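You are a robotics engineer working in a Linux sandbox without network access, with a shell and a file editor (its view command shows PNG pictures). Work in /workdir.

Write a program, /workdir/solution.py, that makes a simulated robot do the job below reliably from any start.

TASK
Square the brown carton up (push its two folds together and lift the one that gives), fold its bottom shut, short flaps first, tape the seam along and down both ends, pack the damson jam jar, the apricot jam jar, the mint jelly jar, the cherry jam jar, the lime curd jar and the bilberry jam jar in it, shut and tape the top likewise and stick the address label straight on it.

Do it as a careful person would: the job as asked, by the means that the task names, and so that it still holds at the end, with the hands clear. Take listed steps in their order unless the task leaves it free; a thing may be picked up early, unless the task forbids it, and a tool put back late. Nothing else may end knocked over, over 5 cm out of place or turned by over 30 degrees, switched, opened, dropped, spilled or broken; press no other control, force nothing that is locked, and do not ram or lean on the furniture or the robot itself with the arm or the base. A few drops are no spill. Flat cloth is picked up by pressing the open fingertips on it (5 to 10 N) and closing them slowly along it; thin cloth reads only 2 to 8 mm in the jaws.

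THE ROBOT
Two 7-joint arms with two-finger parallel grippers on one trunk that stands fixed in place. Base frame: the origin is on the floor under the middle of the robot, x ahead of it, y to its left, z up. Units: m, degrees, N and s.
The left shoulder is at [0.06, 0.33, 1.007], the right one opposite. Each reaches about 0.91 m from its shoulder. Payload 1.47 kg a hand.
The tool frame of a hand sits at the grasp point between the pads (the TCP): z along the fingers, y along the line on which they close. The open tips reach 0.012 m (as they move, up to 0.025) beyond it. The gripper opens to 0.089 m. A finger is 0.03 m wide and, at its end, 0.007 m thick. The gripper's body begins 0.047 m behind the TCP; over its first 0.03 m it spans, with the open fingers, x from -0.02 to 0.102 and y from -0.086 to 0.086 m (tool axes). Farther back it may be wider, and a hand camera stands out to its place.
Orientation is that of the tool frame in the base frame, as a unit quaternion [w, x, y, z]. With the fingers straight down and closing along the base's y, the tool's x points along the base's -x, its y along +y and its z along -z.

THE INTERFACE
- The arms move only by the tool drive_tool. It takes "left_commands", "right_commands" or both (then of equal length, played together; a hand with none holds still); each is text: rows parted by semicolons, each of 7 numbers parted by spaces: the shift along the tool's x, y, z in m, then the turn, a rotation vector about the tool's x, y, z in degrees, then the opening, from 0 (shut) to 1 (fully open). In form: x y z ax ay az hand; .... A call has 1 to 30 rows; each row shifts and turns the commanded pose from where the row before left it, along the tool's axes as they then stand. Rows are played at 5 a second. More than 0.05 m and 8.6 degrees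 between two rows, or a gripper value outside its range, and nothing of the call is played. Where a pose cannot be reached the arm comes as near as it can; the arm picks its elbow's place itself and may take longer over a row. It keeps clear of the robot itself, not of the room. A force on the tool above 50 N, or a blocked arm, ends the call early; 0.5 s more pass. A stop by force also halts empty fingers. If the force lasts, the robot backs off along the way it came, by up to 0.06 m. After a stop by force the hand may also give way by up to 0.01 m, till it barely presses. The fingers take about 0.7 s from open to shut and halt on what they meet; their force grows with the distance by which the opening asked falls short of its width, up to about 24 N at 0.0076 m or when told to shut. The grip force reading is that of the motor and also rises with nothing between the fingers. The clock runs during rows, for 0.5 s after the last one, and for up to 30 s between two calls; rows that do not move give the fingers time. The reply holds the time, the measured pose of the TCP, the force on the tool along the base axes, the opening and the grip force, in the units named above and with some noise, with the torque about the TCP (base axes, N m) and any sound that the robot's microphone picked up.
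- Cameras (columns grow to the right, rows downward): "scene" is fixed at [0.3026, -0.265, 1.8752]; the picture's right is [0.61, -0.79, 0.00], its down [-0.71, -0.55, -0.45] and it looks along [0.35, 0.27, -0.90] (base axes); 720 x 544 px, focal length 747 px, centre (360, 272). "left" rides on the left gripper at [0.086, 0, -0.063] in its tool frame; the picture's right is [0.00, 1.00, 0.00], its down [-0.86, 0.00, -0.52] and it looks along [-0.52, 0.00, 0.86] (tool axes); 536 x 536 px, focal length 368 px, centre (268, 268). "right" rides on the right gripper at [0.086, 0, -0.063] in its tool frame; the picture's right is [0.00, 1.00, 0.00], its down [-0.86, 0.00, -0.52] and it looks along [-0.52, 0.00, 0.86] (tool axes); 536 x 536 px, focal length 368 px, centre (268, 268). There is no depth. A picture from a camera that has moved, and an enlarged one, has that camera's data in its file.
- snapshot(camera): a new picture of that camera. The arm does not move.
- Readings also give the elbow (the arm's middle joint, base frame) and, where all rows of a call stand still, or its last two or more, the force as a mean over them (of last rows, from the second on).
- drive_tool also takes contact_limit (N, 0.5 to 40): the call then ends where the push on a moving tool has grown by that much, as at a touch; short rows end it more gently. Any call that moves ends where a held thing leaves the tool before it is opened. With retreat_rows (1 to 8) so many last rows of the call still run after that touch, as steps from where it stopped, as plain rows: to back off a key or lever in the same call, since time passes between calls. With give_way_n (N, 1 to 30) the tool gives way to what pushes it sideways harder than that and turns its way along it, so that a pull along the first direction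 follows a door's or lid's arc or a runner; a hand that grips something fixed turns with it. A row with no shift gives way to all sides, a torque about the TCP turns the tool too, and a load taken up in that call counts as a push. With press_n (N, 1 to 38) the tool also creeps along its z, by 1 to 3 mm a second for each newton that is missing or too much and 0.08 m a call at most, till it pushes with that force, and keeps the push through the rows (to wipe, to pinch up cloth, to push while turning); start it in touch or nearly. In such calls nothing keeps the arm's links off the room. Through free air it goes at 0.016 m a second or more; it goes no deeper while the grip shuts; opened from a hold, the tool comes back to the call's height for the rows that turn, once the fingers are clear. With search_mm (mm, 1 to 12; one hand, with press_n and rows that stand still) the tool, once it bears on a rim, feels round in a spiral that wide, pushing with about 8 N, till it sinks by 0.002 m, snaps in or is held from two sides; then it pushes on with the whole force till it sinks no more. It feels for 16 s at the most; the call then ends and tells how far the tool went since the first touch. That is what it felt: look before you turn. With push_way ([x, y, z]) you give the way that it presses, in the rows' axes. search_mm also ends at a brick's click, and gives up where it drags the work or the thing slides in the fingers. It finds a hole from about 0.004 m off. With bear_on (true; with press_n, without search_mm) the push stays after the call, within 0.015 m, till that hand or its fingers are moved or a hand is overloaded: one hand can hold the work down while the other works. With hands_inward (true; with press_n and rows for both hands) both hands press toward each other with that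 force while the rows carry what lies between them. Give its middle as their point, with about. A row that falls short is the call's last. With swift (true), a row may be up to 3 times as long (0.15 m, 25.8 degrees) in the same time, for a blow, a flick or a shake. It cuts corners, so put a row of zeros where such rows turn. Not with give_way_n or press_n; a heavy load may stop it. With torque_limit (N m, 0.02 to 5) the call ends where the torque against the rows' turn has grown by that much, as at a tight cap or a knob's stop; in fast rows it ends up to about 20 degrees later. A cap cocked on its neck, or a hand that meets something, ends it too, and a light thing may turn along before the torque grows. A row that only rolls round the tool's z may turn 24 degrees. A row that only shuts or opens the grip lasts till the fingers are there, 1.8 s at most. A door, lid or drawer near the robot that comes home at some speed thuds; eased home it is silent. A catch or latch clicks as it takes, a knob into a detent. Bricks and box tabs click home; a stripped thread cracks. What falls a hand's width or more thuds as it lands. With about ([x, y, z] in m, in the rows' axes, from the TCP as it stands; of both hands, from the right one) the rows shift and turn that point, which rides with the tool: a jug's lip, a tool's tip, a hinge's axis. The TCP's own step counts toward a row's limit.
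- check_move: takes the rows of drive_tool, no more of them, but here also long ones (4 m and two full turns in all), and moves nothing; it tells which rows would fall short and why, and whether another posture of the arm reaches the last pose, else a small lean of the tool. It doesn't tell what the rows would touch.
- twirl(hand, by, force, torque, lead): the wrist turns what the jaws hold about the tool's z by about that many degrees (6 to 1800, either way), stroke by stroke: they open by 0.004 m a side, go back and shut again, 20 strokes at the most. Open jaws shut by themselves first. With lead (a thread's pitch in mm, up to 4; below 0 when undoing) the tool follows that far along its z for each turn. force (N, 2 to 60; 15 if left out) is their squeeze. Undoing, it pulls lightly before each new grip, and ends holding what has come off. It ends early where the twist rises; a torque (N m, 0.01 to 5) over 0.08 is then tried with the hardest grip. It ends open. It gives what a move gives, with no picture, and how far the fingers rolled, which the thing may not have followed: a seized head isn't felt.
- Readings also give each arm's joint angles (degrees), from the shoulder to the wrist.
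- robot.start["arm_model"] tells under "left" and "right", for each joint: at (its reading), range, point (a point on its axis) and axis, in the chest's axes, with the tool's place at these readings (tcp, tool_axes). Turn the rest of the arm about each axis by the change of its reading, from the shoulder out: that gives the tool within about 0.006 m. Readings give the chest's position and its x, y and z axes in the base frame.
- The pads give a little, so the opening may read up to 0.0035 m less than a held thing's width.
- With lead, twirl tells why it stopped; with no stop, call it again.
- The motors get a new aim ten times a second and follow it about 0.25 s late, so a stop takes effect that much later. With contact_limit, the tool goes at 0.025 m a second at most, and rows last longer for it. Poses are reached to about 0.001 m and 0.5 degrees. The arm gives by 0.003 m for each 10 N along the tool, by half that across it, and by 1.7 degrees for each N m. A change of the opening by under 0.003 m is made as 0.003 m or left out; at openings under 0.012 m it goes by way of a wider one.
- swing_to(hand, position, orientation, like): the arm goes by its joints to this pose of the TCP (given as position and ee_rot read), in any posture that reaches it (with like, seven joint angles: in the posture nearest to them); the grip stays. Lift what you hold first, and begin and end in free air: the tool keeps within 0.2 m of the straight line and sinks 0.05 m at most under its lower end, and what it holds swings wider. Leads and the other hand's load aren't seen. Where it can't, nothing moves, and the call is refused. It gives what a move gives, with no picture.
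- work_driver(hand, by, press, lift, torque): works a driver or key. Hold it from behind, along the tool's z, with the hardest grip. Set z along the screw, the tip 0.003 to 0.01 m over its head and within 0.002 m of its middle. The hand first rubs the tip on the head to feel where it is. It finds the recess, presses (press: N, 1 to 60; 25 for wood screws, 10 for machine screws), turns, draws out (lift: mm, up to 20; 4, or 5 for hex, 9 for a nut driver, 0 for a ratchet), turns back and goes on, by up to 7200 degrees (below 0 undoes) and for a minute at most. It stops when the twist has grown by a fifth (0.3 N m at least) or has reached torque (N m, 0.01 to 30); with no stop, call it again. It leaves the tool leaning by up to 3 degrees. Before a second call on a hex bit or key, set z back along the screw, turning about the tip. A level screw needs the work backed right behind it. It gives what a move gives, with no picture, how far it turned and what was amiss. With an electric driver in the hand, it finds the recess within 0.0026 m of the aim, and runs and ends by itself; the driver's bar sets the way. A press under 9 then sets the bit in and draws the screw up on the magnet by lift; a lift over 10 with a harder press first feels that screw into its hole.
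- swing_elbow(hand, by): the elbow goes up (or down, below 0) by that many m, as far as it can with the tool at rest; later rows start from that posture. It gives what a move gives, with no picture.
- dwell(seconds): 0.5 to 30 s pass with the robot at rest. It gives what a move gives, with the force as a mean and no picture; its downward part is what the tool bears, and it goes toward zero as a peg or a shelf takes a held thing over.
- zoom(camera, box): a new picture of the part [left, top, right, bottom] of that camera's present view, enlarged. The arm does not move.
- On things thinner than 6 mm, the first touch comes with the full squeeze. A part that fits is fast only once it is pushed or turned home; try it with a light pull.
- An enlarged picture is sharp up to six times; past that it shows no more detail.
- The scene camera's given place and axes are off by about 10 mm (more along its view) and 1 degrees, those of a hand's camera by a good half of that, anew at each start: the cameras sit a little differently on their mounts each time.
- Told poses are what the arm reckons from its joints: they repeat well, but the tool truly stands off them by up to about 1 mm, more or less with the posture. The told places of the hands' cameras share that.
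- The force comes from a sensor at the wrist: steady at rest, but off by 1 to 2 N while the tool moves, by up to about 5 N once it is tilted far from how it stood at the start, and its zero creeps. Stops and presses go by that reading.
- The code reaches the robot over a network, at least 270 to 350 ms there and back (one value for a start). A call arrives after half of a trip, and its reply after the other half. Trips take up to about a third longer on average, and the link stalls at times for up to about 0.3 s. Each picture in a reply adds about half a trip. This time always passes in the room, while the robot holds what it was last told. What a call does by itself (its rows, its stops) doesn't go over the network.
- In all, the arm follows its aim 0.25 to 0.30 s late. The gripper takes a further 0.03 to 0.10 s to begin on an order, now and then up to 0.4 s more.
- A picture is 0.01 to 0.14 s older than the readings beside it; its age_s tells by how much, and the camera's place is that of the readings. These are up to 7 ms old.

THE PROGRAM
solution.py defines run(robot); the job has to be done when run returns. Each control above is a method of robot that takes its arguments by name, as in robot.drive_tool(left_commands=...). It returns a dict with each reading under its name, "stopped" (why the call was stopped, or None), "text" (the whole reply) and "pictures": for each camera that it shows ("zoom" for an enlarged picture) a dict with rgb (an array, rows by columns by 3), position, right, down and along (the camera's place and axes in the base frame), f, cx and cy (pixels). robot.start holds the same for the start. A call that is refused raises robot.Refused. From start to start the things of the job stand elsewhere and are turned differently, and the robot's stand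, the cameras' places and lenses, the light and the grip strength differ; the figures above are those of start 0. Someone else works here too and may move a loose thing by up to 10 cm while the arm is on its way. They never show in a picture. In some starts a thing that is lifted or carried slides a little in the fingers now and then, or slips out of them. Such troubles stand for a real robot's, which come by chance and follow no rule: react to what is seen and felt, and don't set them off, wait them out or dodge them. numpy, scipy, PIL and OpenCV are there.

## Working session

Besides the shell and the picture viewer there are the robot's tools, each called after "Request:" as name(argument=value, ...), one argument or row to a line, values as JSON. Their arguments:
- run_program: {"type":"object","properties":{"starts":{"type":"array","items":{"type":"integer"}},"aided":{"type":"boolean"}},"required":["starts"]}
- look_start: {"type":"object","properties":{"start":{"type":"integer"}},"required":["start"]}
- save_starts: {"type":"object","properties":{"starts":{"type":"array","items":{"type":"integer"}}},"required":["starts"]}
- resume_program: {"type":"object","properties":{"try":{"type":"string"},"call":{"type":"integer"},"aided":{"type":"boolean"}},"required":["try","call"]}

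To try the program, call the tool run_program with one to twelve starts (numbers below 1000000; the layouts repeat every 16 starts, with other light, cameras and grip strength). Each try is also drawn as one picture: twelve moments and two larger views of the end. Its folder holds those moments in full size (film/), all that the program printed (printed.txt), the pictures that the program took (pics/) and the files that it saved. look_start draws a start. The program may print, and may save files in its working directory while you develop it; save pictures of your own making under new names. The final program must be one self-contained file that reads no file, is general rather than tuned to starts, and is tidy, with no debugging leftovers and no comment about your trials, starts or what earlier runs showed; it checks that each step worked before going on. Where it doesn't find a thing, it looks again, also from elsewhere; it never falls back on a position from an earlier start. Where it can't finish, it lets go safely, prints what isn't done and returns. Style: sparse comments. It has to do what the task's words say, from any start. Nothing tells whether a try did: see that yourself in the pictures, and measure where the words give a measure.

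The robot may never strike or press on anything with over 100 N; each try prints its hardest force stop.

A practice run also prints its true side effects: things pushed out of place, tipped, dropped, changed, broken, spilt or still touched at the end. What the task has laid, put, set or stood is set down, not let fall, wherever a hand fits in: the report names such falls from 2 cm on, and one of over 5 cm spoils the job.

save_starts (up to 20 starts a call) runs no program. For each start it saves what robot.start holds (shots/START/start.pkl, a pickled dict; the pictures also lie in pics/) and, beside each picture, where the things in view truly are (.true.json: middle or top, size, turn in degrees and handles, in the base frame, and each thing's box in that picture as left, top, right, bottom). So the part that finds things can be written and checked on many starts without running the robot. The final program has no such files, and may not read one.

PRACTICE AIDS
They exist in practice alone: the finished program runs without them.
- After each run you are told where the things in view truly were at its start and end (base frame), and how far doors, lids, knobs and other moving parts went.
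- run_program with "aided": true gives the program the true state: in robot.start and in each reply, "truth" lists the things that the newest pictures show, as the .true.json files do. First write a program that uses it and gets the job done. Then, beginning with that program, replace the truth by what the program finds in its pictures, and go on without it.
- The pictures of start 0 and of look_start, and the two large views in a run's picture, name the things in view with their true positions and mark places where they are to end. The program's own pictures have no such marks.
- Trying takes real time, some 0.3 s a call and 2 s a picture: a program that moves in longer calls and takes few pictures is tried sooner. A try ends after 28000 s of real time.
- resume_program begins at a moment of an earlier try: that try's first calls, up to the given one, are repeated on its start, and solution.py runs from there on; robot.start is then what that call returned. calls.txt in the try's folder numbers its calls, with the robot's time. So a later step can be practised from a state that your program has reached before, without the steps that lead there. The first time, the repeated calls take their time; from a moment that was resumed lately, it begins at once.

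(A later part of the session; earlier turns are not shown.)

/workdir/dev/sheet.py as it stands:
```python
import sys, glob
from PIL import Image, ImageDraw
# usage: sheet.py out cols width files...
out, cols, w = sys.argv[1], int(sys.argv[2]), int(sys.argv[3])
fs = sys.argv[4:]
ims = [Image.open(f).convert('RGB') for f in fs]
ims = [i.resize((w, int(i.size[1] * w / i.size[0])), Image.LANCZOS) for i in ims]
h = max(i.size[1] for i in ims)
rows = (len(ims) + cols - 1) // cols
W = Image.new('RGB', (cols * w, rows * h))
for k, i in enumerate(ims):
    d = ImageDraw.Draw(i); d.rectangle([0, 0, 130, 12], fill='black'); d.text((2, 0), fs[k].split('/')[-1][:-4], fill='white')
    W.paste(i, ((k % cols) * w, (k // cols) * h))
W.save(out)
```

Request:
run_program(
  starts=[128,129,130,131,132,133,134,135,136,137,138,139],
  aided=false,
)

```text
start 128: the program ran to its end; ended at 1448 s after 576 calls; force stops 0; side effects: none; picture: runs/062_start128/film.png
truly, at the start (base frame, m): damson jam jar middle [0.541, 0.4, 0.772], turned -57.0 degrees; brown carton inside top [0.614, 0.098, 0.828], turned -103.0 degrees; apricot jam jar middle [0.628, 0.28, 0.772], turned 77.0 degrees; mint jelly jar middle [0.796, 0.273, 0.772], turned -26.0 degrees; cherry jam jar middle [0.567, -0.23, 0.772], turned -108.0 degrees; lime curd jar middle [0.673, -0.253, 0.772], turned -77.0 degrees; bilberry jam jar middle [0.878, -0.228, 0.772], turned 134.0 degrees; address label middle [0.658, 0.421, 0.816], turned -83.0 degrees; brown carton left bottom flap middle [0.578, 0.142, 0.749], turned to 0.0 degrees (shut 90.0, open 0.0); brown carton front bottom flap middle [0.566, 0.108, 0.742], turned to 0.0 degrees (shut 90.0, open 0.0); brown carton left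 wall middle [0.666, 0.122, 0.749], turned to 2.0 degrees (shut 90.0, open 0.0); brown carton back bottom flap middle [0.529, -0.057, 0.752], turned to 0.0 degrees (shut 90.0, open 0.0); red tape gun middle [0.678, -0.385, 0.769], turned 0.0 degrees; brown carton right bottom flap middle [0.525, -0.092, 0.745], turned to -0.0 degrees (shut 90.0, open 0.0); label feeder middle [0.684, 0.424, 0.777], turned -83.0 degrees; brown carton back wall middle [0.621, -0.078, 0.752], turned to 178.0 degrees (shut 90.0, open 0.0)
truly, at the end (base frame, m): brown carton middle [0.573, -0.072, 0.792], turned 165.0 degrees; damson jam jar middle [0.572, 0.078, 0.779], turned -169.0 degrees; mint jelly jar middle [0.654, 0.054, 0.779], turned -12.0 degrees; address label middle [0.658, 0.421, 0.816], turned -83.0 degrees; brown carton back top flap middle [0.614, 0.062, 0.871], turned to 50.3 degrees (shut 90.0, open 0.0); brown carton front top flap middle [0.581, -0.039, 0.869], turned to 52.3 degrees (shut 90.0, open 0.0); brown carton right top flap middle [0.521, 0.03, 0.84], turned to 88.8 degrees (shut 90.0, open 0.0); brown carton right wall middle [0.48, 0.042, 0.792], turned to 91.8 degrees (shut 90.0, open 0.0); label feeder middle [0.684, 0.424, 0.777], turned -83.0 degrees
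truly, parts that move: brown carton left bottom flap turns from 90 (shut) to 0 (open) degrees: 0 at the start, -0.1 to 95.8 on the way, 89.7 at the end; brown carton front bottom flap turns from 90 (shut) to 0 (open) degrees: 0 at the start, -33.7 to 90.3 on the way, 90 at the end; brown carton left wall turns from 90 (shut) to 0 (open) degrees: 2 at the start, 2 to 110.5 on the way, 91.8 at the end; brown carton back bottom flap turns from 90 (shut) to 0 (open) degrees: 0 at the start, -32.7 to 90.3 on the way, 90 at the end; brown carton right bottom flap turns from 90 (shut) to 0 (open) degrees: -0 at the start, -0 to 95.3 on the way, 89.7 at the end; brown carton back wall turns from 90 (shut) to 0 (open) degrees: 178 at the start, 45 to 178 on the way, 88.2 at the end; brown carton back top flap turns from 90 (shut) to 0 (open) degrees: 0 at the start, -33 to 90.1 on the way, 50.3 at the end; brown carton left top flap turns from 90 (shut) to 0 (open) degrees: 0 at the start, -1.2 to 96.5 on the way, 88.8 at the end
At 87 s: a thing slipped out of the left hand.
At 167 s: the right hand missed its grip.
At 267 s: a thing slipped out of the right hand.
At 1030 s: a thing slipped out of the right hand.
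At 1089 s: the tape gun is not where it was.
At 1146 s: a hand did not reach its goal.
At 1205 s: a hand did not reach its goal.
At 1265 s: a hand did not reach its goal.
At 1320 s: a hand did not reach its goal.
At 1376 s: a hand did not reach its goal.
At 1439 s: a hand did not reach its goal.
Stopped, as it did not work out in 8 attempts. Not done: tape the top, stick the label on.

start 129: the program ran to its end; ended at 1037 s after 409 calls; force stops 0; side effects: none; picture: runs/062_start129/film.png
truly, at the start (base frame, m): brown carton middle [0.505, 0.085, 0.742], turned -90.0 degrees; damson jam jar middle [0.394, 0.266, 0.772], turned 67.0 degrees; brown carton inside top [0.46, 0.085, 0.828], turned -90.0 degrees; apricot jam jar middle [0.384, 0.352, 0.772], turned -103.0 degrees; mint jelly jar middle [0.735, 0.234, 0.772], turned -107.0 degrees; cherry jam jar middle [0.406, -0.235, 0.772], turned -34.0 degrees; lime curd jar middle [0.529, -0.245, 0.772], turned -70.0 degrees; bilberry jam jar middle [0.682, -0.224, 0.772], turned -173.0 degrees; address label middle [0.532, 0.303, 0.816], turned -107.0 degrees; label feeder middle [0.557, 0.296, 0.777], turned -107.0 degrees; brown carton left bottom flap middle [0.415, 0.12, 0.749], turned to 0.0 degrees (shut 90.0, open 0.0); brown carton left wall middle [0.505, 0.12, 0.749], turned to 2.0 degrees (shut 90.0, open 0.0); brown carton front bottom flap middle [0.411, 0.085, 0.742], turned to 0.0 degrees (shut 90.0, open 0.0); brown carton back bottom flap middle [0.411, -0.085, 0.752], turned to 0.0 degrees (shut 90.0, open 0.0); brown carton left top flap middle [0.595, 0.12, 0.749], turned to 0.0 degrees (shut 90.0, open 0.0); brown carton back wall middle [0.505, -0.085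, 0.752], turned to 178.0 degrees (shut 90.0, open 0.0)
truly, at the end (base frame, m): brown carton middle [0.53, -0.069, 0.792], turned 166.0 degrees; address label middle [0.547, 0.058, 0.845], turned -104.0 degrees; label feeder middle [0.557, 0.296, 0.777], turned -107.0 degrees; red tape gun middle [0.53, -0.382, 0.769], turned -1.0 degrees; brown carton right top flap middle [0.477, 0.032, 0.839], turned to 89.8 degrees (shut 90.0, open 0.0); brown carton back top flap middle [0.566, 0.056, 0.843], turned to 90.0 degrees (shut 90.0, open 0.0); brown carton front top flap middle [0.54, -0.028, 0.843], turned to 90.1 degrees (shut 90.0, open 0.0); brown carton back wall middle [0.577, 0.098, 0.792], turned to 88.2 degrees (shut 90.0, open 0.0); brown carton right wall middle [0.435, 0.043, 0.792], turned to 91.8 degrees (shut 90.0, open 0.0)
truly, parts that move: brown carton left bottom flap turns from 90 (shut) to 0 (open) degrees: 0 at the start, 0 to 90 on the way, 89.7 at the end; brown carton left wall turns from 90 (shut) to 0 (open) degrees: 2 at the start, 2 to 108.8 on the way, 91.8 at the end; brown carton front bottom flap turns from 90 (shut) to 0 (open) degrees: 0 at the start, -33.2 to 90.3 on the way, 90 at the end; brown carton back bottom flap turns from 90 (shut) to 0 (open) degrees: 0 at the start, -33 to 90.3 on the way, 90 at the end; brown carton left top flap turns from 90 (shut) to 0 (open) degrees: 0 at the start, -1.7 to 96.4 on the way, 89.8 at the end; brown carton back wall turns from 90 (shut) to 0 (open) degrees: 178 at the start, 45 to 178 on the way, 88.2 at the end; brown carton back top flap turns from 90 (shut) to 0 (open) degrees: 0 at the start, -33.3 to 90.3 on the way, 90 at the end; brown carton front top flap turns from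 90 (shut) to 0 (open) degrees: 0 at the start, -32.5 to 90.3 on the way, 90.1 at the end
The carton is packed, taped and labelled.

start 130: the program ran to its end; ended at 1076 s after 414 calls; force stops 0; side effects: none; picture: runs/062_start130/film.png
truly, at the start (base frame, m): brown carton middle [0.58, -0.019, 0.742], turned -83.0 degrees; damson jam jar middle [0.491, 0.198, 0.772], turned -54.0 degrees; brown carton inside top [0.536, -0.025, 0.828], turned -83.0 degrees; apricot jam jar middle [0.718, 0.158, 0.772], turned 100.0 degrees; mint jelly jar middle [0.503, 0.285, 0.772], turned 71.0 degrees; cherry jam jar middle [0.586, -0.365, 0.772], turned -97.0 degrees; lime curd jar middle [0.785, -0.027, 0.772], turned -151.0 degrees; bilberry jam jar middle [0.778, -0.318, 0.772], turned -6.0 degrees; address label middle [0.683, 0.281, 0.816], turned -61.0 degrees; brown carton back bottom flap middle [0.507, -0.199, 0.752], turned to 0.0 degrees (shut 90.0, open 0.0); brown carton front bottom flap middle [0.487, -0.03, 0.742], turned to 0.0 degrees (shut 90.0, open 0.0); brown carton left bottom flap middle [0.487, 0.005, 0.749], turned to 0.0 degrees (shut 90.0, open 0.0); brown carton left wall middle [0.576, 0.015, 0.749], turned to 2.0 degrees (shut 90.0, open 0.0); brown carton back wall middle [0.6, -0.188, 0.752], turned to 178.0 degrees (shut 90.0, open 0.0); label feeder middle [0.706, 0.293, 0.777], turned -61.0 degrees; brown carton left top flap middle [0.665, 0.026, 0.749], turned to 0.0 degrees (shut 90.0, open 0.0)
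truly, at the end (base frame, m): brown carton middle [0.527, -0.075, 0.792], turned 165.0 degrees; address label middle [0.546, 0.05, 0.845], turned -105.0 degrees; brown carton right top flap middle [0.475, 0.027, 0.839], turned to 89.8 degrees (shut 90.0, open 0.0); brown carton back top flap middle [0.565, 0.05, 0.843], turned to 90.1 degrees (shut 90.0, open 0.0); brown carton front top flap middle [0.538, -0.034, 0.843], turned to 90.1 degrees (shut 90.0, open 0.0); brown carton back wall middle [0.576, 0.091, 0.792], turned to 88.4 degrees (shut 90.0, open 0.0); brown carton right wall middle [0.434, 0.039, 0.792], turned to 91.6 degrees (shut 90.0, open 0.0); label feeder middle [0.706, 0.293, 0.777], turned -61.0 degrees; red tape gun middle [0.631, -0.486, 0.769], turned 0.0 degrees
truly, parts that move: brown carton back bottom flap turns from 90 (shut) to 0 (open) degrees: 0 at the start, -33.2 to 90.3 on the way, 90 at the end; brown carton front bottom flap turns from 90 (shut) to 0 (open) degrees: 0 at the start, -33.4 to 90.3 on the way, 90 at the end; brown carton left bottom flap turns from 90 (shut) to 0 (open) degrees: 0 at the start, 0 to 96.8 on the way, 89.7 at the end; brown carton left wall turns from 90 (shut) to 0 (open) degrees: 2 at the start, 2 to 109.3 on the way, 91.6 at the end; brown carton back wall turns from 90 (shut) to 0 (open) degrees: 178 at the start, 45.6 to 178 on the way, 88.4 at the end; brown carton left top flap turns from 90 (shut) to 0 (open) degrees: 0 at the start, -0.6 to 97.4 on the way, 89.8 at the end; brown carton back top flap turns from 90 (shut) to 0 (open) degrees: 0 at the start, -33.2 to 90.3 on the way, 90.1 at the end; brown carton right bottom flap turns from 90 (shut) to 0 (open) degrees: -0 at the start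, -0 to 96.8 on the way, 89.7 at the end
At 107 s: a thing slipped out of the left hand.
The carton is packed, taped and labelled.

start 131: the program ran to its end; ended at 967 s after 375 calls; force stops 0; side effects: none; picture: runs/062_start131/film.png
truly, at the start (base frame, m): brown carton middle [0.555, -0.065, 0.742], turned -90.0 degrees; damson jam jar middle [0.733, 0.048, 0.772], turned -86.0 degrees; brown carton inside top [0.51, -0.065, 0.828], turned -90.0 degrees; apricot jam jar middle [0.571, 0.103, 0.772], turned 75.0 degrees; mint jelly jar middle [0.493, 0.134, 0.772], turned 113.0 degrees; cherry jam jar middle [0.45, -0.416, 0.772], turned -138.0 degrees; lime curd jar middle [0.56, -0.412, 0.772], turned -71.0 degrees; bilberry jam jar middle [0.691, -0.43, 0.772], turned 1.0 degrees; address label middle [0.58, 0.235, 0.816], turned -90.0 degrees; brown carton back bottom flap middle [0.461, -0.235, 0.752], turned to 0.0 degrees (shut 90.0, open 0.0); brown carton left bottom flap middle [0.465, -0.03, 0.749], turned to 0.0 degrees (shut 90.0, open 0.0); brown carton front bottom flap middle [0.461, -0.065, 0.742], turned to 0.0 degrees (shut 90.0, open 0.0); brown carton back wall middle [0.555, -0.235, 0.752], turned to 178.0 degrees (shut 90.0, open 0.0); brown carton left wall middle [0.555, -0.03, 0.749], turned to 2.0 degrees (shut 90.0, open 0.0); label feeder middle [0.606, 0.235, 0.777], turned -90.0 degrees; brown carton back top flap middle [0.649, -0.235, 0.752], turned to 0.0 degrees (shut 90.0, open 0.0)
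truly, at the end (base frame, m): brown carton middle [0.529, -0.073, 0.792], turned 166.0 degrees; address label middle [0.548, 0.055, 0.845], turned -106.0 degrees; label feeder middle [0.606, 0.235, 0.777], turned -90.0 degrees; brown carton right top flap middle [0.476, 0.03, 0.839], turned to 89.8 degrees (shut 90.0, open 0.0); brown carton back top flap middle [0.566, 0.053, 0.843], turned to 90.1 degrees (shut 90.0, open 0.0); brown carton front top flap middle [0.54, -0.031, 0.843], turned to 90.1 degrees (shut 90.0, open 0.0); brown carton back wall middle [0.576, 0.094, 0.792], turned to 88.6 degrees (shut 90.0, open 0.0); brown carton right wall middle [0.435, 0.041, 0.792], turned to 91.4 degrees (shut 90.0, open 0.0); red tape gun middle [0.579, -0.533, 0.769], turned 0.0 degrees
truly, parts that move: brown carton back bottom flap turns from 90 (shut) to 0 (open) degrees: 0 at the start, -32.9 to 90.3 on the way, 90 at the end; brown carton left bottom flap turns from 90 (shut) to 0 (open) degrees: 0 at the start, 0 to 95.2 on the way, 89.7 at the end; brown carton front bottom flap turns from 90 (shut) to 0 (open) degrees: 0 at the start, -32.6 to 90.3 on the way, 90 at the end; brown carton back wall turns from 90 (shut) to 0 (open) degrees: 178 at the start, 45 to 178 on the way, 88.6 at the end; brown carton left wall turns from 90 (shut) to 0 (open) degrees: 2 at the start, 2 to 135 on the way, 91.4 at the end; brown carton back top flap turns from 90 (shut) to 0 (open) degrees: 0 at the start, -32.9 to 90.3 on the way, 90.1 at the end; brown carton front top flap turns from 90 (shut) to 0 (open) degrees: 0 at the start, -32.6 to 90.3 on the way, 90.1 at the end; brown carton right wall turns from 90 (shut) to 0 (open) degrees: 2 at the start, 2 to 92.1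 on the way, 91.4 at the end
The carton is packed, taped and labelled.

start 132: the program ran to its end; ended at 1100 s after 426 calls; force stops 0; side effects: none; picture: runs/062_start132/film.png
truly, at the start (base frame, m): brown carton middle [0.655, -0.015, 0.742], turned -90.0 degrees; damson jam jar middle [0.535, 0.164, 0.772], turned -124.0 degrees; brown carton inside top [0.61, -0.015, 0.828], turned -90.0 degrees; apricot jam jar middle [0.837, 0.034, 0.772], turned 15.0 degrees; mint jelly jar middle [0.839, -0.064, 0.772], turned 158.0 degrees; cherry jam jar middle [0.583, -0.373, 0.772], turned 162.0 degrees; lime curd jar middle [0.667, -0.371, 0.772], turned 56.0 degrees; bilberry jam jar middle [0.812, -0.361, 0.772], turned -153.0 degrees; address label middle [0.68, 0.285, 0.816], turned -90.0 degrees; brown carton back bottom flap middle [0.561, -0.185, 0.752], turned to 0.0 degrees (shut 90.0, open 0.0); brown carton right bottom flap middle [0.565, -0.22, 0.745], turned to -0.0 degrees (shut 90.0, open 0.0); brown carton left bottom flap middle [0.565, 0.02, 0.749], turned to 0.0 degrees (shut 90.0, open 0.0); brown carton front bottom flap middle [0.561, -0.015, 0.742], turned to 0.0 degrees (shut 90.0, open 0.0); brown carton back wall middle [0.655, -0.185, 0.752], turned to 178.0 degrees (shut 90.0, open 0.0); brown carton left wall middle [0.655, 0.02, 0.749], turned to 2.0 degrees (shut 90.0, open 0.0); label feeder middle [0.706, 0.285, 0.777], turned -90.0 degrees
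truly, at the end (base frame, m): brown carton middle [0.574, -0.076, 0.792], turned 165.0 degrees; address label middle [0.593, 0.052, 0.845], turned -105.0 degrees; brown carton right top flap middle [0.522, 0.026, 0.839], turned to 89.8 degrees (shut 90.0, open 0.0); brown carton front top flap middle [0.585, -0.034, 0.843], turned to 90.1 degrees (shut 90.0, open 0.0); brown carton back top flap middle [0.612, 0.049, 0.843], turned to 90.1 degrees (shut 90.0, open 0.0); brown carton right wall middle [0.481, 0.039, 0.792], turned to 91.8 degrees (shut 90.0, open 0.0); label feeder middle [0.706, 0.285, 0.777], turned -90.0 degrees
truly, parts that move: brown carton back bottom flap turns from 90 (shut) to 0 (open) degrees: 0 at the start, -32.3 to 90.3 on the way, 90 at the end; brown carton right bottom flap turns from 90 (shut) to 0 (open) degrees: -0 at the start, -0 to 96.3 on the way, 89.7 at the end; brown carton left bottom flap turns from 90 (shut) to 0 (open) degrees: 0 at the start, 0 to 95.2 on the way, 89.7 at the end; brown carton front bottom flap turns from 90 (shut) to 0 (open) degrees: 0 at the start, -32.7 to 90.3 on the way, 90 at the end; brown carton back wall turns from 90 (shut) to 0 (open) degrees: 178 at the start, 45.6 to 178 on the way, 88.2 at the end; brown carton left wall turns from 90 (shut) to 0 (open) degrees: 2 at the start, 2 to 110.6 on the way, 91.8 at the end; brown carton back top flap turns from 90 (shut) to 0 (open) degrees: 0 at the start, -32.8 to 90.3 on the way, 90.1 at the end; brown carton right wall turns from 90 (shut) to 0 (open) degrees: 2 at the start, 2 to 134.4 on the way, 91.8 at the end
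At 105 s: a thing slipped out of the right hand.
The carton is packed, taped and labelled.

start 133: the simulator could not run this start; take another

start 134: the program ran to its end; ended at 957 s after 380 calls; force stops 0; side effects: none; picture: runs/062_start134/film.png
truly, at the start (base frame, m): brown carton middle [0.581, 0.021, 0.742], turned -62.0 degrees; damson jam jar middle [0.511, 0.301, 0.772], turned -16.0 degrees; brown carton inside top [0.541, 0.0, 0.828], turned -62.0 degrees; apricot jam jar middle [0.502, 0.209, 0.772], turned -145.0 degrees; mint jelly jar middle [0.692, 0.221, 0.772], turned 93.0 degrees; cherry jam jar middle [0.497, -0.3, 0.772], turned -4.0 degrees; lime curd jar middle [0.66, -0.29, 0.772], turned 46.0 degrees; bilberry jam jar middle [0.76, -0.3, 0.772], turned 103.0 degrees; address label middle [0.65, 0.34, 0.816], turned -78.0 degrees; brown carton back bottom flap middle [0.577, -0.173, 0.752], turned to 0.0 degrees (shut 90.0, open 0.0); brown carton front bottom flap middle [0.498, -0.023, 0.742], turned to 0.0 degrees (shut 90.0, open 0.0); brown carton left bottom flap middle [0.485, 0.01, 0.749], turned to 0.0 degrees (shut 90.0, open 0.0); brown carton back wall middle [0.66, -0.13, 0.752], turned to 178.0 degrees (shut 90.0, open 0.0); brown carton left wall middle [0.564, 0.052, 0.749], turned to 2.0 degrees (shut 90.0, open 0.0); red tape gun middle [0.628, -0.435, 0.769], turned 0.0 degrees
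truly, at the end (base frame, m): brown carton middle [0.532, -0.07, 0.792], turned 165.0 degrees; address label middle [0.548, 0.057, 0.845], turned -105.0 degrees; brown carton right top flap middle [0.48, 0.033, 0.839], turned to 89.8 degrees (shut 90.0, open 0.0); brown carton back top flap middle [0.569, 0.055, 0.843], turned to 90.1 degrees (shut 90.0, open 0.0); brown carton front top flap middle [0.543, -0.028, 0.843], turned to 90.1 degrees (shut 90.0, open 0.0); label feeder middle [0.675, 0.346, 0.777], turned -78.0 degrees; brown carton back wall middle [0.58, 0.097, 0.792], turned to 88.7 degrees (shut 90.0, open 0.0); red tape gun middle [0.629, -0.434, 0.769], turned 0.0 degrees; brown carton right wall middle [0.438, 0.045, 0.792], turned to 91.3 degrees (shut 90.0, open 0.0)
truly, parts that move: brown carton back bottom flap turns from 90 (shut) to 0 (open) degrees: 0 at the start, -32.3 to 90.3 on the way, 90 at the end; brown carton front bottom flap turns from 90 (shut) to 0 (open) degrees: 0 at the start, -33.2 to 90.3 on the way, 90 at the end; brown carton left bottom flap turns from 90 (shut) to 0 (open) degrees: 0 at the start, 0 to 90 on the way, 89.7 at the end; brown carton back wall turns from 90 (shut) to 0 (open) degrees: 178 at the start, 45 to 178 on the way, 88.7 at the end; brown carton left wall turns from 90 (shut) to 0 (open) degrees: 2 at the start, 2 to 107.1 on the way, 91.3 at the end; brown carton back top flap turns from 90 (shut) to 0 (open) degrees: 0 at the start, -32.7 to 90.3 on the way, 90.1 at the end; brown carton right bottom flap turns from 90 (shut) to 0 (open) degrees: -0 at the start, -0 to 93.9 on the way, 89.7 at the end; brown carton left top flap turns from 90 (shut) to 0 (open) degrees: 0 at the start, -2.5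 to 95.9 on the way, 89.8 at the end
The carton is packed, taped and labelled.

start 135: the program ran to its end; ended at 1035 s after 405 calls; force stops 0; side effects: none; picture: runs/062_start135/film.png
truly, at the start (base frame, m): brown carton middle [0.605, 0.085, 0.742], turned -90.0 degrees; damson jam jar middle [0.458, 0.333, 0.772], turned 129.0 degrees; brown carton inside top [0.56, 0.085, 0.828], turned -90.0 degrees; apricot jam jar middle [0.779, 0.159, 0.772], turned -10.0 degrees; mint jelly jar middle [0.763, 0.256, 0.772], turned -133.0 degrees; cherry jam jar middle [0.784, -0.215, 0.772], turned -85.0 degrees; lime curd jar middle [0.489, -0.253, 0.772], turned 7.0 degrees; bilberry jam jar middle [0.695, -0.262, 0.772], turned -99.0 degrees; address label middle [0.63, 0.385, 0.816], turned -90.0 degrees; brown carton back bottom flap middle [0.511, -0.085, 0.752], turned to 0.0 degrees (shut 90.0, open 0.0); brown carton back wall middle [0.605, -0.085, 0.752], turned to 178.0 degrees (shut 90.0, open 0.0); brown carton front bottom flap middle [0.511, 0.085, 0.742], turned to 0.0 degrees (shut 90.0, open 0.0); brown carton back top flap middle [0.699, -0.085, 0.752], turned to 0.0 degrees (shut 90.0, open 0.0); brown carton left bottom flap middle [0.515, 0.12, 0.749], turned to 0.0 degrees (shut 90.0, open 0.0); red tape gun middle [0.628, -0.385, 0.769], turned 0.0 degrees; brown carton left wall middle [0.605, 0.12, 0.749], turned to 2.0 degrees (shut 90.0, open 0.0)
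truly, at the end (base frame, m): brown carton middle [0.531, -0.076, 0.792], turned 165.0 degrees; address label middle [0.55, 0.05, 0.845], turned -105.0 degrees; brown carton right top flap middle [0.479, 0.027, 0.839], turned to 89.8 degrees (shut 90.0, open 0.0); label feeder middle [0.656, 0.385, 0.777], turned -90.0 degrees; brown carton back top flap middle [0.569, 0.049, 0.843], turned to 90.1 degrees (shut 90.0, open 0.0); brown carton front top flap middle [0.542, -0.034, 0.843], turned to 90.1 degrees (shut 90.0, open 0.0); red tape gun middle [0.63, -0.385, 0.769], turned -1.0 degrees; brown carton back wall middle [0.581, 0.091, 0.792], turned to 88.3 degrees (shut 90.0, open 0.0); brown carton right wall middle [0.438, 0.039, 0.792], turned to 91.7 degrees (shut 90.0, open 0.0)
truly, parts that move: brown carton back bottom flap turns from 90 (shut) to 0 (open) degrees: 0 at the start, -32.7 to 90.3 on the way, 90 at the end; brown carton back wall turns from 90 (shut) to 0 (open) degrees: 178 at the start, 45.4 to 178 on the way, 88.3 at the end; brown carton front bottom flap turns from 90 (shut) to 0 (open) degrees: 0 at the start, -33.9 to 90.3 on the way, 90 at the end; brown carton back top flap turns from 90 (shut) to 0 (open) degrees: 0 at the start, -32.7 to 90.3 on the way, 90.1 at the end; brown carton left bottom flap turns from 90 (shut) to 0 (open) degrees: 0 at the start, -0.1 to 96 on the way, 89.7 at the end; brown carton left wall turns from 90 (shut) to 0 (open) degrees: 2 at the start, 2 to 109.2 on the way, 91.7 at the end; brown carton right bottom flap turns from 90 (shut) to 0 (open) degrees: -0 at the start, -0 to 95.9 on the way, 89.7 at the end; brown carton left top flap turns from 90 (shut) to 0 (open) degrees: 0 at the start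, -0.3 to 96.3 on the way, 89.8 at the end
At 696 s: a thing slipped out of the right hand.
The carton is packed, taped and labelled.

start 136: the program ran to its end; ended at 977 s after 383 calls; force stops 0; side effects: none; picture: runs/062_start136/film.png
truly, at the start (base frame, m): brown carton middle [0.596, 0.074, 0.742], turned -75.0 degrees; damson jam jar middle [0.456, 0.206, 0.772], turned 66.0 degrees; brown carton inside top [0.553, 0.062, 0.828], turned -75.0 degrees; apricot jam jar middle [0.463, 0.293, 0.772], turned -164.0 degrees; mint jelly jar middle [0.437, 0.375, 0.772], turned -40.0 degrees; cherry jam jar middle [0.458, -0.276, 0.772], turned -75.0 degrees; lime curd jar middle [0.561, -0.321, 0.772], turned -91.0 degrees; bilberry jam jar middle [0.751, -0.314, 0.772], turned -21.0 degrees; address label middle [0.599, 0.351, 0.816], turned -114.0 degrees; brown carton left bottom flap middle [0.5, 0.084, 0.749], turned to 0.0 degrees (shut 90.0, open 0.0); brown carton front bottom flap middle [0.506, 0.049, 0.742], turned to 0.0 degrees (shut 90.0, open 0.0); brown carton left wall middle [0.587, 0.108, 0.749], turned to 2.0 degrees (shut 90.0, open 0.0); brown carton back bottom flap middle [0.55, -0.115, 0.752], turned to 0.0 degrees (shut 90.0, open 0.0); label feeder middle [0.623, 0.341, 0.777], turned -114.0 degrees; brown carton left top flap middle [0.674, 0.131, 0.749], turned to 0.0 degrees (shut 90.0, open 0.0); brown carton front top flap middle [0.687, 0.098, 0.742], turned to 0.0 degrees (shut 90.0, open 0.0)
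truly, at the end (base frame, m): brown carton middle [0.534, -0.076, 0.792], turned 166.0 degrees; address label middle [0.549, 0.05, 0.845], turned -104.0 degrees; label feeder middle [0.623, 0.341, 0.777], turned -114.0 degrees; red tape gun middle [0.579, -0.432, 0.769], turned 0.0 degrees; brown carton right top flap middle [0.481, 0.025, 0.839], turned to 89.8 degrees (shut 90.0, open 0.0); brown carton back top flap middle [0.57, 0.049, 0.843], turned to 90.1 degrees (shut 90.0, open 0.0); brown carton front top flap middle [0.545, -0.034, 0.843], turned to 90.1 degrees (shut 90.0, open 0.0); brown carton back wall middle [0.581, 0.091, 0.792], turned to 88.6 degrees (shut 90.0, open 0.0); brown carton right wall middle [0.439, 0.037, 0.792], turned to 91.4 degrees (shut 90.0, open 0.0)
truly, parts that move: brown carton left bottom flap turns from 90 (shut) to 0 (open) degrees: 0 at the start, 0 to 96.4 on the way, 89.7 at the end; brown carton front bottom flap turns from 90 (shut) to 0 (open) degrees: 0 at the start, -31.9 to 90.3 on the way, 90 at the end; brown carton left wall turns from 90 (shut) to 0 (open) degrees: 2 at the start, 2 to 110.2 on the way, 91.4 at the end; brown carton back bottom flap turns from 90 (shut) to 0 (open) degrees: 0 at the start, -32.5 to 90.3 on the way, 90 at the end; brown carton left top flap turns from 90 (shut) to 0 (open) degrees: 0 at the start, -0.1 to 94.4 on the way, 89.8 at the end; brown carton front top flap turns from 90 (shut) to 0 (open) degrees: 0 at the start, -32.8 to 90.3 on the way, 90.1 at the end; brown carton back wall turns from 90 (shut) to 0 (open) degrees: 178 at the start, 45 to 178 on the way, 88.6 at the end; brown carton back top flap turns from 90 (shut) to 0 (open) degrees: 0 at the start, -33.1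 to 90.3 on the way, 90.1 at the end
At 486 s: the left hand missed its grip.
The carton is packed, taped and labelled.

start 137: the program ran to its end; ended at 1004 s after 390 calls; force stops 0; side effects: none; picture: runs/062_start137/film.png
truly, at the start (base frame, m): brown carton middle [0.555, 0.035, 0.742], turned -90.0 degrees; damson jam jar middle [0.459, 0.311, 0.772], turned 0.0 degrees; brown carton inside top [0.51, 0.035, 0.828], turned -90.0 degrees; apricot jam jar middle [0.512, 0.218, 0.772], turned 157.0 degrees; mint jelly jar middle [0.405, 0.188, 0.772], turned -2.0 degrees; cherry jam jar middle [0.609, -0.313, 0.772], turned 14.0 degrees; lime curd jar middle [0.738, -0.115, 0.772], turned -150.0 degrees; bilberry jam jar middle [0.737, -0.283, 0.772], turned 7.0 degrees; address label middle [0.58, 0.335, 0.816], turned -90.0 degrees; brown carton back bottom flap middle [0.461, -0.135, 0.752], turned to 0.0 degrees (shut 90.0, open 0.0); brown carton back wall middle [0.555, -0.135, 0.752], turned to 178.0 degrees (shut 90.0, open 0.0); brown carton front bottom flap middle [0.461, 0.035, 0.742], turned to 0.0 degrees (shut 90.0, open 0.0); brown carton back top flap middle [0.649, -0.135, 0.752], turned to 0.0 degrees (shut 90.0, open 0.0); brown carton left bottom flap middle [0.465, 0.07, 0.749], turned to 0.0 degrees (shut 90.0, open 0.0); label feeder middle [0.606, 0.335, 0.777], turned -90.0 degrees; brown carton left wall middle [0.555, 0.07, 0.749], turned to 2.0 degrees (shut 90.0, open 0.0)
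truly, at the end (base frame, m): brown carton middle [0.534, -0.076, 0.792], turned 167.0 degrees; address label middle [0.548, 0.05, 0.845], turned -104.0 degrees; label feeder middle [0.606, 0.335, 0.777], turned -90.0 degrees; red tape gun middle [0.581, -0.434, 0.769], turned -1.0 degrees; brown carton right top flap middle [0.479, 0.025, 0.839], turned to 89.9 degrees (shut 90.0, open 0.0); brown carton back top flap middle [0.568, 0.05, 0.843], turned to 90.1 degrees (shut 90.0, open 0.0); brown carton front top flap middle [0.544, -0.034, 0.843], turned to 90.2 degrees (shut 90.0, open 0.0); brown carton back wall middle [0.578, 0.092, 0.792], turned to 88.6 degrees (shut 90.0, open 0.0); brown carton right wall middle [0.437, 0.036, 0.792], turned to 91.4 degrees (shut 90.0, open 0.0)
truly, parts that move: brown carton back bottom flap turns from 90 (shut) to 0 (open) degrees: 0 at the start, -33 to 90.3 on the way, 90 at the end; brown carton back wall turns from 90 (shut) to 0 (open) degrees: 178 at the start, 45.6 to 178 on the way, 88.6 at the end; brown carton front bottom flap turns from 90 (shut) to 0 (open) degrees: 0 at the start, -33.3 to 90.3 on the way, 90 at the end; brown carton back top flap turns from 90 (shut) to 0 (open) degrees: 0 at the start, -32.2 to 90.3 on the way, 90.1 at the end; brown carton left bottom flap turns from 90 (shut) to 0 (open) degrees: 0 at the start, -0.1 to 92.4 on the way, 89.7 at the end; brown carton left wall turns from 90 (shut) to 0 (open) degrees: 2 at the start, 2 to 109.4 on the way, 91.4 at the end; brown carton front top flap turns from 90 (shut) to 0 (open) degrees: 0 at the start, -32.5 to 90.3 on the way, 90.2 at the end; brown carton right wall turns from 90 (shut) to 0 (open) degrees: 2 at the start,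 2 to 134.4 on the way, 91.4 at the end
The carton is packed, taped and labelled.

start 138: the program ran to its end; ended at 1134 s after 432 calls; force stops 0; side effects: none; picture: runs/062_start138/film.png
truly, at the start (base frame, m): brown carton middle [0.649, 0.024, 0.742], turned -95.0 degrees; damson jam jar middle [0.504, 0.217, 0.772], turned -12.0 degrees; brown carton inside top [0.605, 0.028, 0.828], turned -95.0 degrees; apricot jam jar middle [0.839, 0.051, 0.772], turned -109.0 degrees; mint jelly jar middle [0.814, 0.159, 0.772], turned 132.0 degrees; cherry jam jar middle [0.493, -0.321, 0.772], turned 57.0 degrees; lime curd jar middle [0.667, -0.305, 0.772], turned -4.0 degrees; bilberry jam jar middle [0.835, -0.071, 0.772], turned -32.0 degrees; address label middle [0.532, 0.356, 0.816], turned -90.0 degrees; label feeder middle [0.558, 0.356, 0.777], turned -90.0 degrees; brown carton back bottom flap middle [0.541, -0.137, 0.752], turned to 0.0 degrees (shut 90.0, open 0.0); brown carton left bottom flap middle [0.563, 0.067, 0.749], turned to 0.0 degrees (shut 90.0, open 0.0); brown carton front bottom flap middle [0.556, 0.033, 0.742], turned to 0.0 degrees (shut 90.0, open 0.0); brown carton back wall middle [0.634, -0.145, 0.752], turned to 178.0 degrees (shut 90.0, open 0.0); brown carton left wall middle [0.653, 0.059, 0.749], turned to 2.0 degrees (shut 90.0, open 0.0)
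truly, at the end (base frame, m): brown carton middle [0.53, -0.07, 0.792], turned 165.0 degrees; address label middle [0.549, 0.057, 0.845], turned -105.0 degrees; label feeder middle [0.558, 0.356, 0.777], turned -90.0 degrees; brown carton right top flap middle [0.479, 0.033, 0.839], turned to 89.8 degrees (shut 90.0, open 0.0); brown carton back top flap middle [0.569, 0.055, 0.843], turned to 90.1 degrees (shut 90.0, open 0.0); brown carton front top flap middle [0.541, -0.028, 0.843], turned to 90.1 degrees (shut 90.0, open 0.0); red tape gun middle [0.63, -0.435, 0.769], turned 0.0 degrees; brown carton back wall middle [0.581, 0.096, 0.792], turned to 88.4 degrees (shut 90.0, open 0.0); brown carton right wall middle [0.438, 0.046, 0.792], turned to 91.6 degrees (shut 90.0, open 0.0)
truly, parts that move: brown carton back bottom flap turns from 90 (shut) to 0 (open) degrees: 0 at the start, -33.3 to 90.3 on the way, 90 at the end; brown carton left bottom flap turns from 90 (shut) to 0 (open) degrees: 0 at the start, -0.1 to 95.2 on the way, 89.7 at the end; brown carton front bottom flap turns from 90 (shut) to 0 (open) degrees: 0 at the start, -33.5 to 90.3 on the way, 90 at the end; brown carton back wall turns from 90 (shut) to 0 (open) degrees: 178 at the start, 45 to 178 on the way, 88.4 at the end; brown carton left wall turns from 90 (shut) to 0 (open) degrees: 2 at the start, 2 to 111.5 on the way, 91.6 at the end; brown carton back top flap turns from 90 (shut) to 0 (open) degrees: 0 at the start, -31.9 to 90.3 on the way, 90.1 at the end; brown carton right wall turns from 90 (shut) to 0 (open) degrees: 2 at the start, 2 to 135 on the way, 91.6 at the end; brown carton left top flap turns from 90 (shut) to 0 (open) degrees: 0 at the start, -0.1 to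 95.6 on the way, 89.8 at the end
At 888 s: the tape gun has slid in the fingers.
The carton is packed, taped and labelled.

start 139: the simulator could not run this start; take another
```

```bash
cd /workdir; ls runs | grep 062; ls runs/062_start133 runs/062_start139 2>&1 | head -20; awk '$2>1005 && $2<1150' runs/062_start128/calls.txt | sed 's/ s drive_tool/d/; s/ s snapshot/S/; s/ s swing_to/W/' | tr '\n' ';'; ls runs/062_start128/pics | grep png | tr '\n' ' ' | sed 's/.png//g; s/_right/R/g; s/_left/L/g' | cut -c550-1100
```

```text
062_start128
062_start129
062_start130
062_start131
062_start132
062_start133
062_start134
062_start135
062_start136
062_start137
062_start138
062_start139
runs/062_start133:
pics
printed.txt
solution.py

runs/062_start139:
pics
printed.txt
solution.py
389 1006.2d;390 1008.9d;391 1011.3d;392 1011.9S;393 1016.6d;394 1019.1d;395 1019.5S;396 1023.3d;397 1027.2d;398 1030.1d;399 1032.6d;400 1034.8d;401 1040.2d;402 1042.0W;403 1046.0d;404 1046.4S;405 1047.0S;406 1051.6d;407 1052.1S;408 1052.7S;409 1056.6d;410 1057.1S;411 1057.7S;412 1062.3d;413 1062.6S;414 1063.2S;415 1067.3d;416 1069.1W;417 1071.1W;418 1076.4d;419 1076.7S;420 1077.4S;421 1086.5d;422 1089.0d;423 1089.4S;424 1091.4d;425 1093.5d;426 1096.0d;427 1100.8d;428 1101.1S;429 1101.7S;430 1105.5d;431 1105.9S;432 1106.5S;433 1110.3d;434 1110.9S;435 1111.6S;436 1115.5d;437 1115.9S;438 1116.5S;439 1120.8d;440 1122.7W;441 1124.9W;442 1129.5d;443 1129.8S;444 1130.4S;445 1139.2d;446 1142.5d;447 1142.9S;448 1145.5d;449 1147.5d;450 1149.9d; 496R 501L 502R 505R 512L 513R 515L 516R 518L 519R 521L 522R 527L 528R 531R 538L 539R 541L 542R 544L 545R 547L 548R 553L 554R 557R 564L 565R 567L 568R 570L 571R 573L 574R 579L 580R 583R 589L 590R 592L 593R 596L 597R 599L 600R 605L 606R 609R 615L 616R 618L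 619R 621L 622R 624L 625R 631L 632R 635R 
```

```bash
cd /workdir; for s in 133 139; do echo == $s; cat runs/062_start$s/printed.txt; ls -la --time-style=full-iso runs/062_start$s runs/062_start$s/pics | tail -8 | cut -c25-; ls runs/062_start$s/pics | grep png | tr '\n' ' ' | sed 's/.png//g; s/_right/R/g; s/_left/L/g'; echo; done; for s in 128 129 130 131 132 134 135 136 137 138; do echo $s $(stat -c %y runs/062_start$s/pics/000_left.png | cut -c12-19) $(stat -c %y runs/062_start$s/film.png | cut -c12-19); done;  ls runs/062_start128/pics | grep png | tr '\n' ' ' | sed 's/.png//g; s/_right/R/g; s/_left/L/g' | cut -c400-560
```

```text
== 133
At 108 s: a thing slipped out of the right hand.
At 712 s: a thing slipped out of the right hand.
At 1070 s: the controller broke the call off; the robot may have moved.
At 1077 s: the controller broke the call off; the robot may have moved.
At 1087 s: the controller broke the call off; the robot may have moved.
    197 1970-01-01 00:00:00.000000000 +0000 416_right.json
 426970 1970-01-01 00:00:00.000000000 +0000 416_right.png
    201 1970-01-01 00:00:00.000000000 +0000 449_left.json
 489543 1970-01-01 00:00:00.000000000 +0000 449_left.png
    201 1970-01-01 00:00:00.000000000 +0000 450_right.json
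 460725 1970-01-01 00:00:00.000000000 +0000 450_right.png
    190 1970-01-01 00:00:00.000000000 +0000 453_left.json
 400959 1970-01-01 00:00:00.000000000 +0000 453_left.png
000L 000R 000_scene 006L 007R 009L 010R 013L 014R 017L 018R 025L 029R 033L 047R 062R 074L 075R 078L 079R 081L 082R 085L 086R 093R 106L 121L 122R 124L 125R 127L 128R 131L 132R 149L 150R 164L 165R 178L 179R 192L 193R 199R 203R 206R 212R 245L 246R 257L 258R 267L 268R 272L 282L 286L 296L 299L 310L 313R 324R 327R 338L 339R 341L 342R 344L 345R 347L 348R 354L 355R 357R 367R 371R 381R 385L 387L 388R 399L 400R 405R 409R 412R 416R 449L 450R 453L 
== 139
At 646 s: the left hand missed its grip.
    199 1970-01-01 00:00:00.000000000 +0000 412_right.json
 432742 1970-01-01 00:00:00.000000000 +0000 412_right.png
    202 1970-01-01 00:00:00.000000000 +0000 446_left.json
 462508 1970-01-01 00:00:00.000000000 +0000 446_left.png
    202 1970-01-01 00:00:00.000000000 +0000 447_right.json
 482048 1970-01-01 00:00:00.000000000 +0000 447_right.png
    193 1970-01-01 00:00:00.000000000 +0000 450_left.json
 435968 1970-01-01 00:00:00.000000000 +0000 450_left.png
000L 000R 000_scene 006L 007R 009L 011R 013L 014R 017L 018R 025L 029R 033L 048R 063R 077R 091L 107L 108R 110L 111R 113L 115R 117L 118R 136L 137R 151L 152R 165L 166R 179L 180R 186R 190R 194R 199R 238L 239R 250L 251R 260L 261R 264L 275L 279L 289L 292L 302L 303R 305L 306R 308L 309R 312L 313R 318L 319R 322L 333L 336R 347R 350R 361R 364R 374R 379L 381L 382R 394L 395R 400R 404R 407R 412R 446L 447R 450L 
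128 00:00:00 00:00:00
129 00:00:00 00:00:00
130 00:00:00 00:00:00
131 00:00:00 00:00:00
132 00:00:00 00:00:00
134 00:00:00 00:00:00
135 00:00:00 00:00:00
136 00:00:00 00:00:00
137 00:00:00 00:00:00
138 00:00:00 00:00:00
 393R 404R 407R 417R 424L 426L 427R 438L 439R 444R 448R 451R 461L 462R 464L 465R 467L 468R 470L 471R 476L 477R 481R 486L 487R 489L 490R 492L 493R 495L 496R 501L 
```

```bash
cd /workdir; for d in runs/*; do [ -f $d/film.png ] || { echo == $d; ls $d; tail -n 5 $d/printed.txt | cut -c1-200; ls $d/pics | grep png | tail -n 6 | tr '\n' ' '; echo; }; done 2>&1 | head -70
```

```text
== runs/002_start1
pics
tail: cannot open 'runs/002_start1/printed.txt' for reading: No such file or directory
000_left.png 000_right.png 000_scene.png 
== runs/050_start14
log.txt
pics
printed.txt
solution.py
state_00.pkl
state_01.pkl
state_02.pkl
state_03.pkl
state_04.pkl
state_05.pkl
state_06.pkl
state_07.pkl
state_08.pkl
state_09.pkl
state_10.pkl
state_11.pkl
state_12.pkl
state_13.pkl
state_14.pkl
state_15.pkl
state_16.pkl
state_17.pkl
state_18.pkl
state_19.pkl
state_20.pkl
truth_005.json
truth_006.json
truth_008.json
truth_009.json
truth_011.json
truth_012.json
truth_014.json
truth_015.json
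truth_020.json
truth_031.json
truth_042.json
truth_054.json
truth_065.json
truth_079.json
truth_080.json
truth_082.json
truth_083.json
truth_085.json
truth_086.json
truth_088.json
truth_089.json
truth_103.json
truth_104.json
truth_114.json
truth_115.json
truth_124.json
truth_125.json
truth_134.json
truth_135.json
truth_139.json
truth_143.json
truth_145.json
truth_150.json
truth_170.json
truth_180.json
truth_181.json
truth_191.json
truth_192.json
truth_198.json
truth_199.json
```

```bash
cd /workdir; P=runs/062_start128/pics; python3 dev/sheet.py tmp/s.png 4 450 $P/444_right.png $P/448_right.png $P/451_right.png $P/462_right.png $P/465_right.png $P/471_right.png $P/481_right.png $P/505_right.png runs/062_start133/pics/453_left.png runs/062_start139/pics/450_left.png runs/062_start133/pics/449_left.png runs/062_start139/pics/446_left.png
```

```text
(no output)
```

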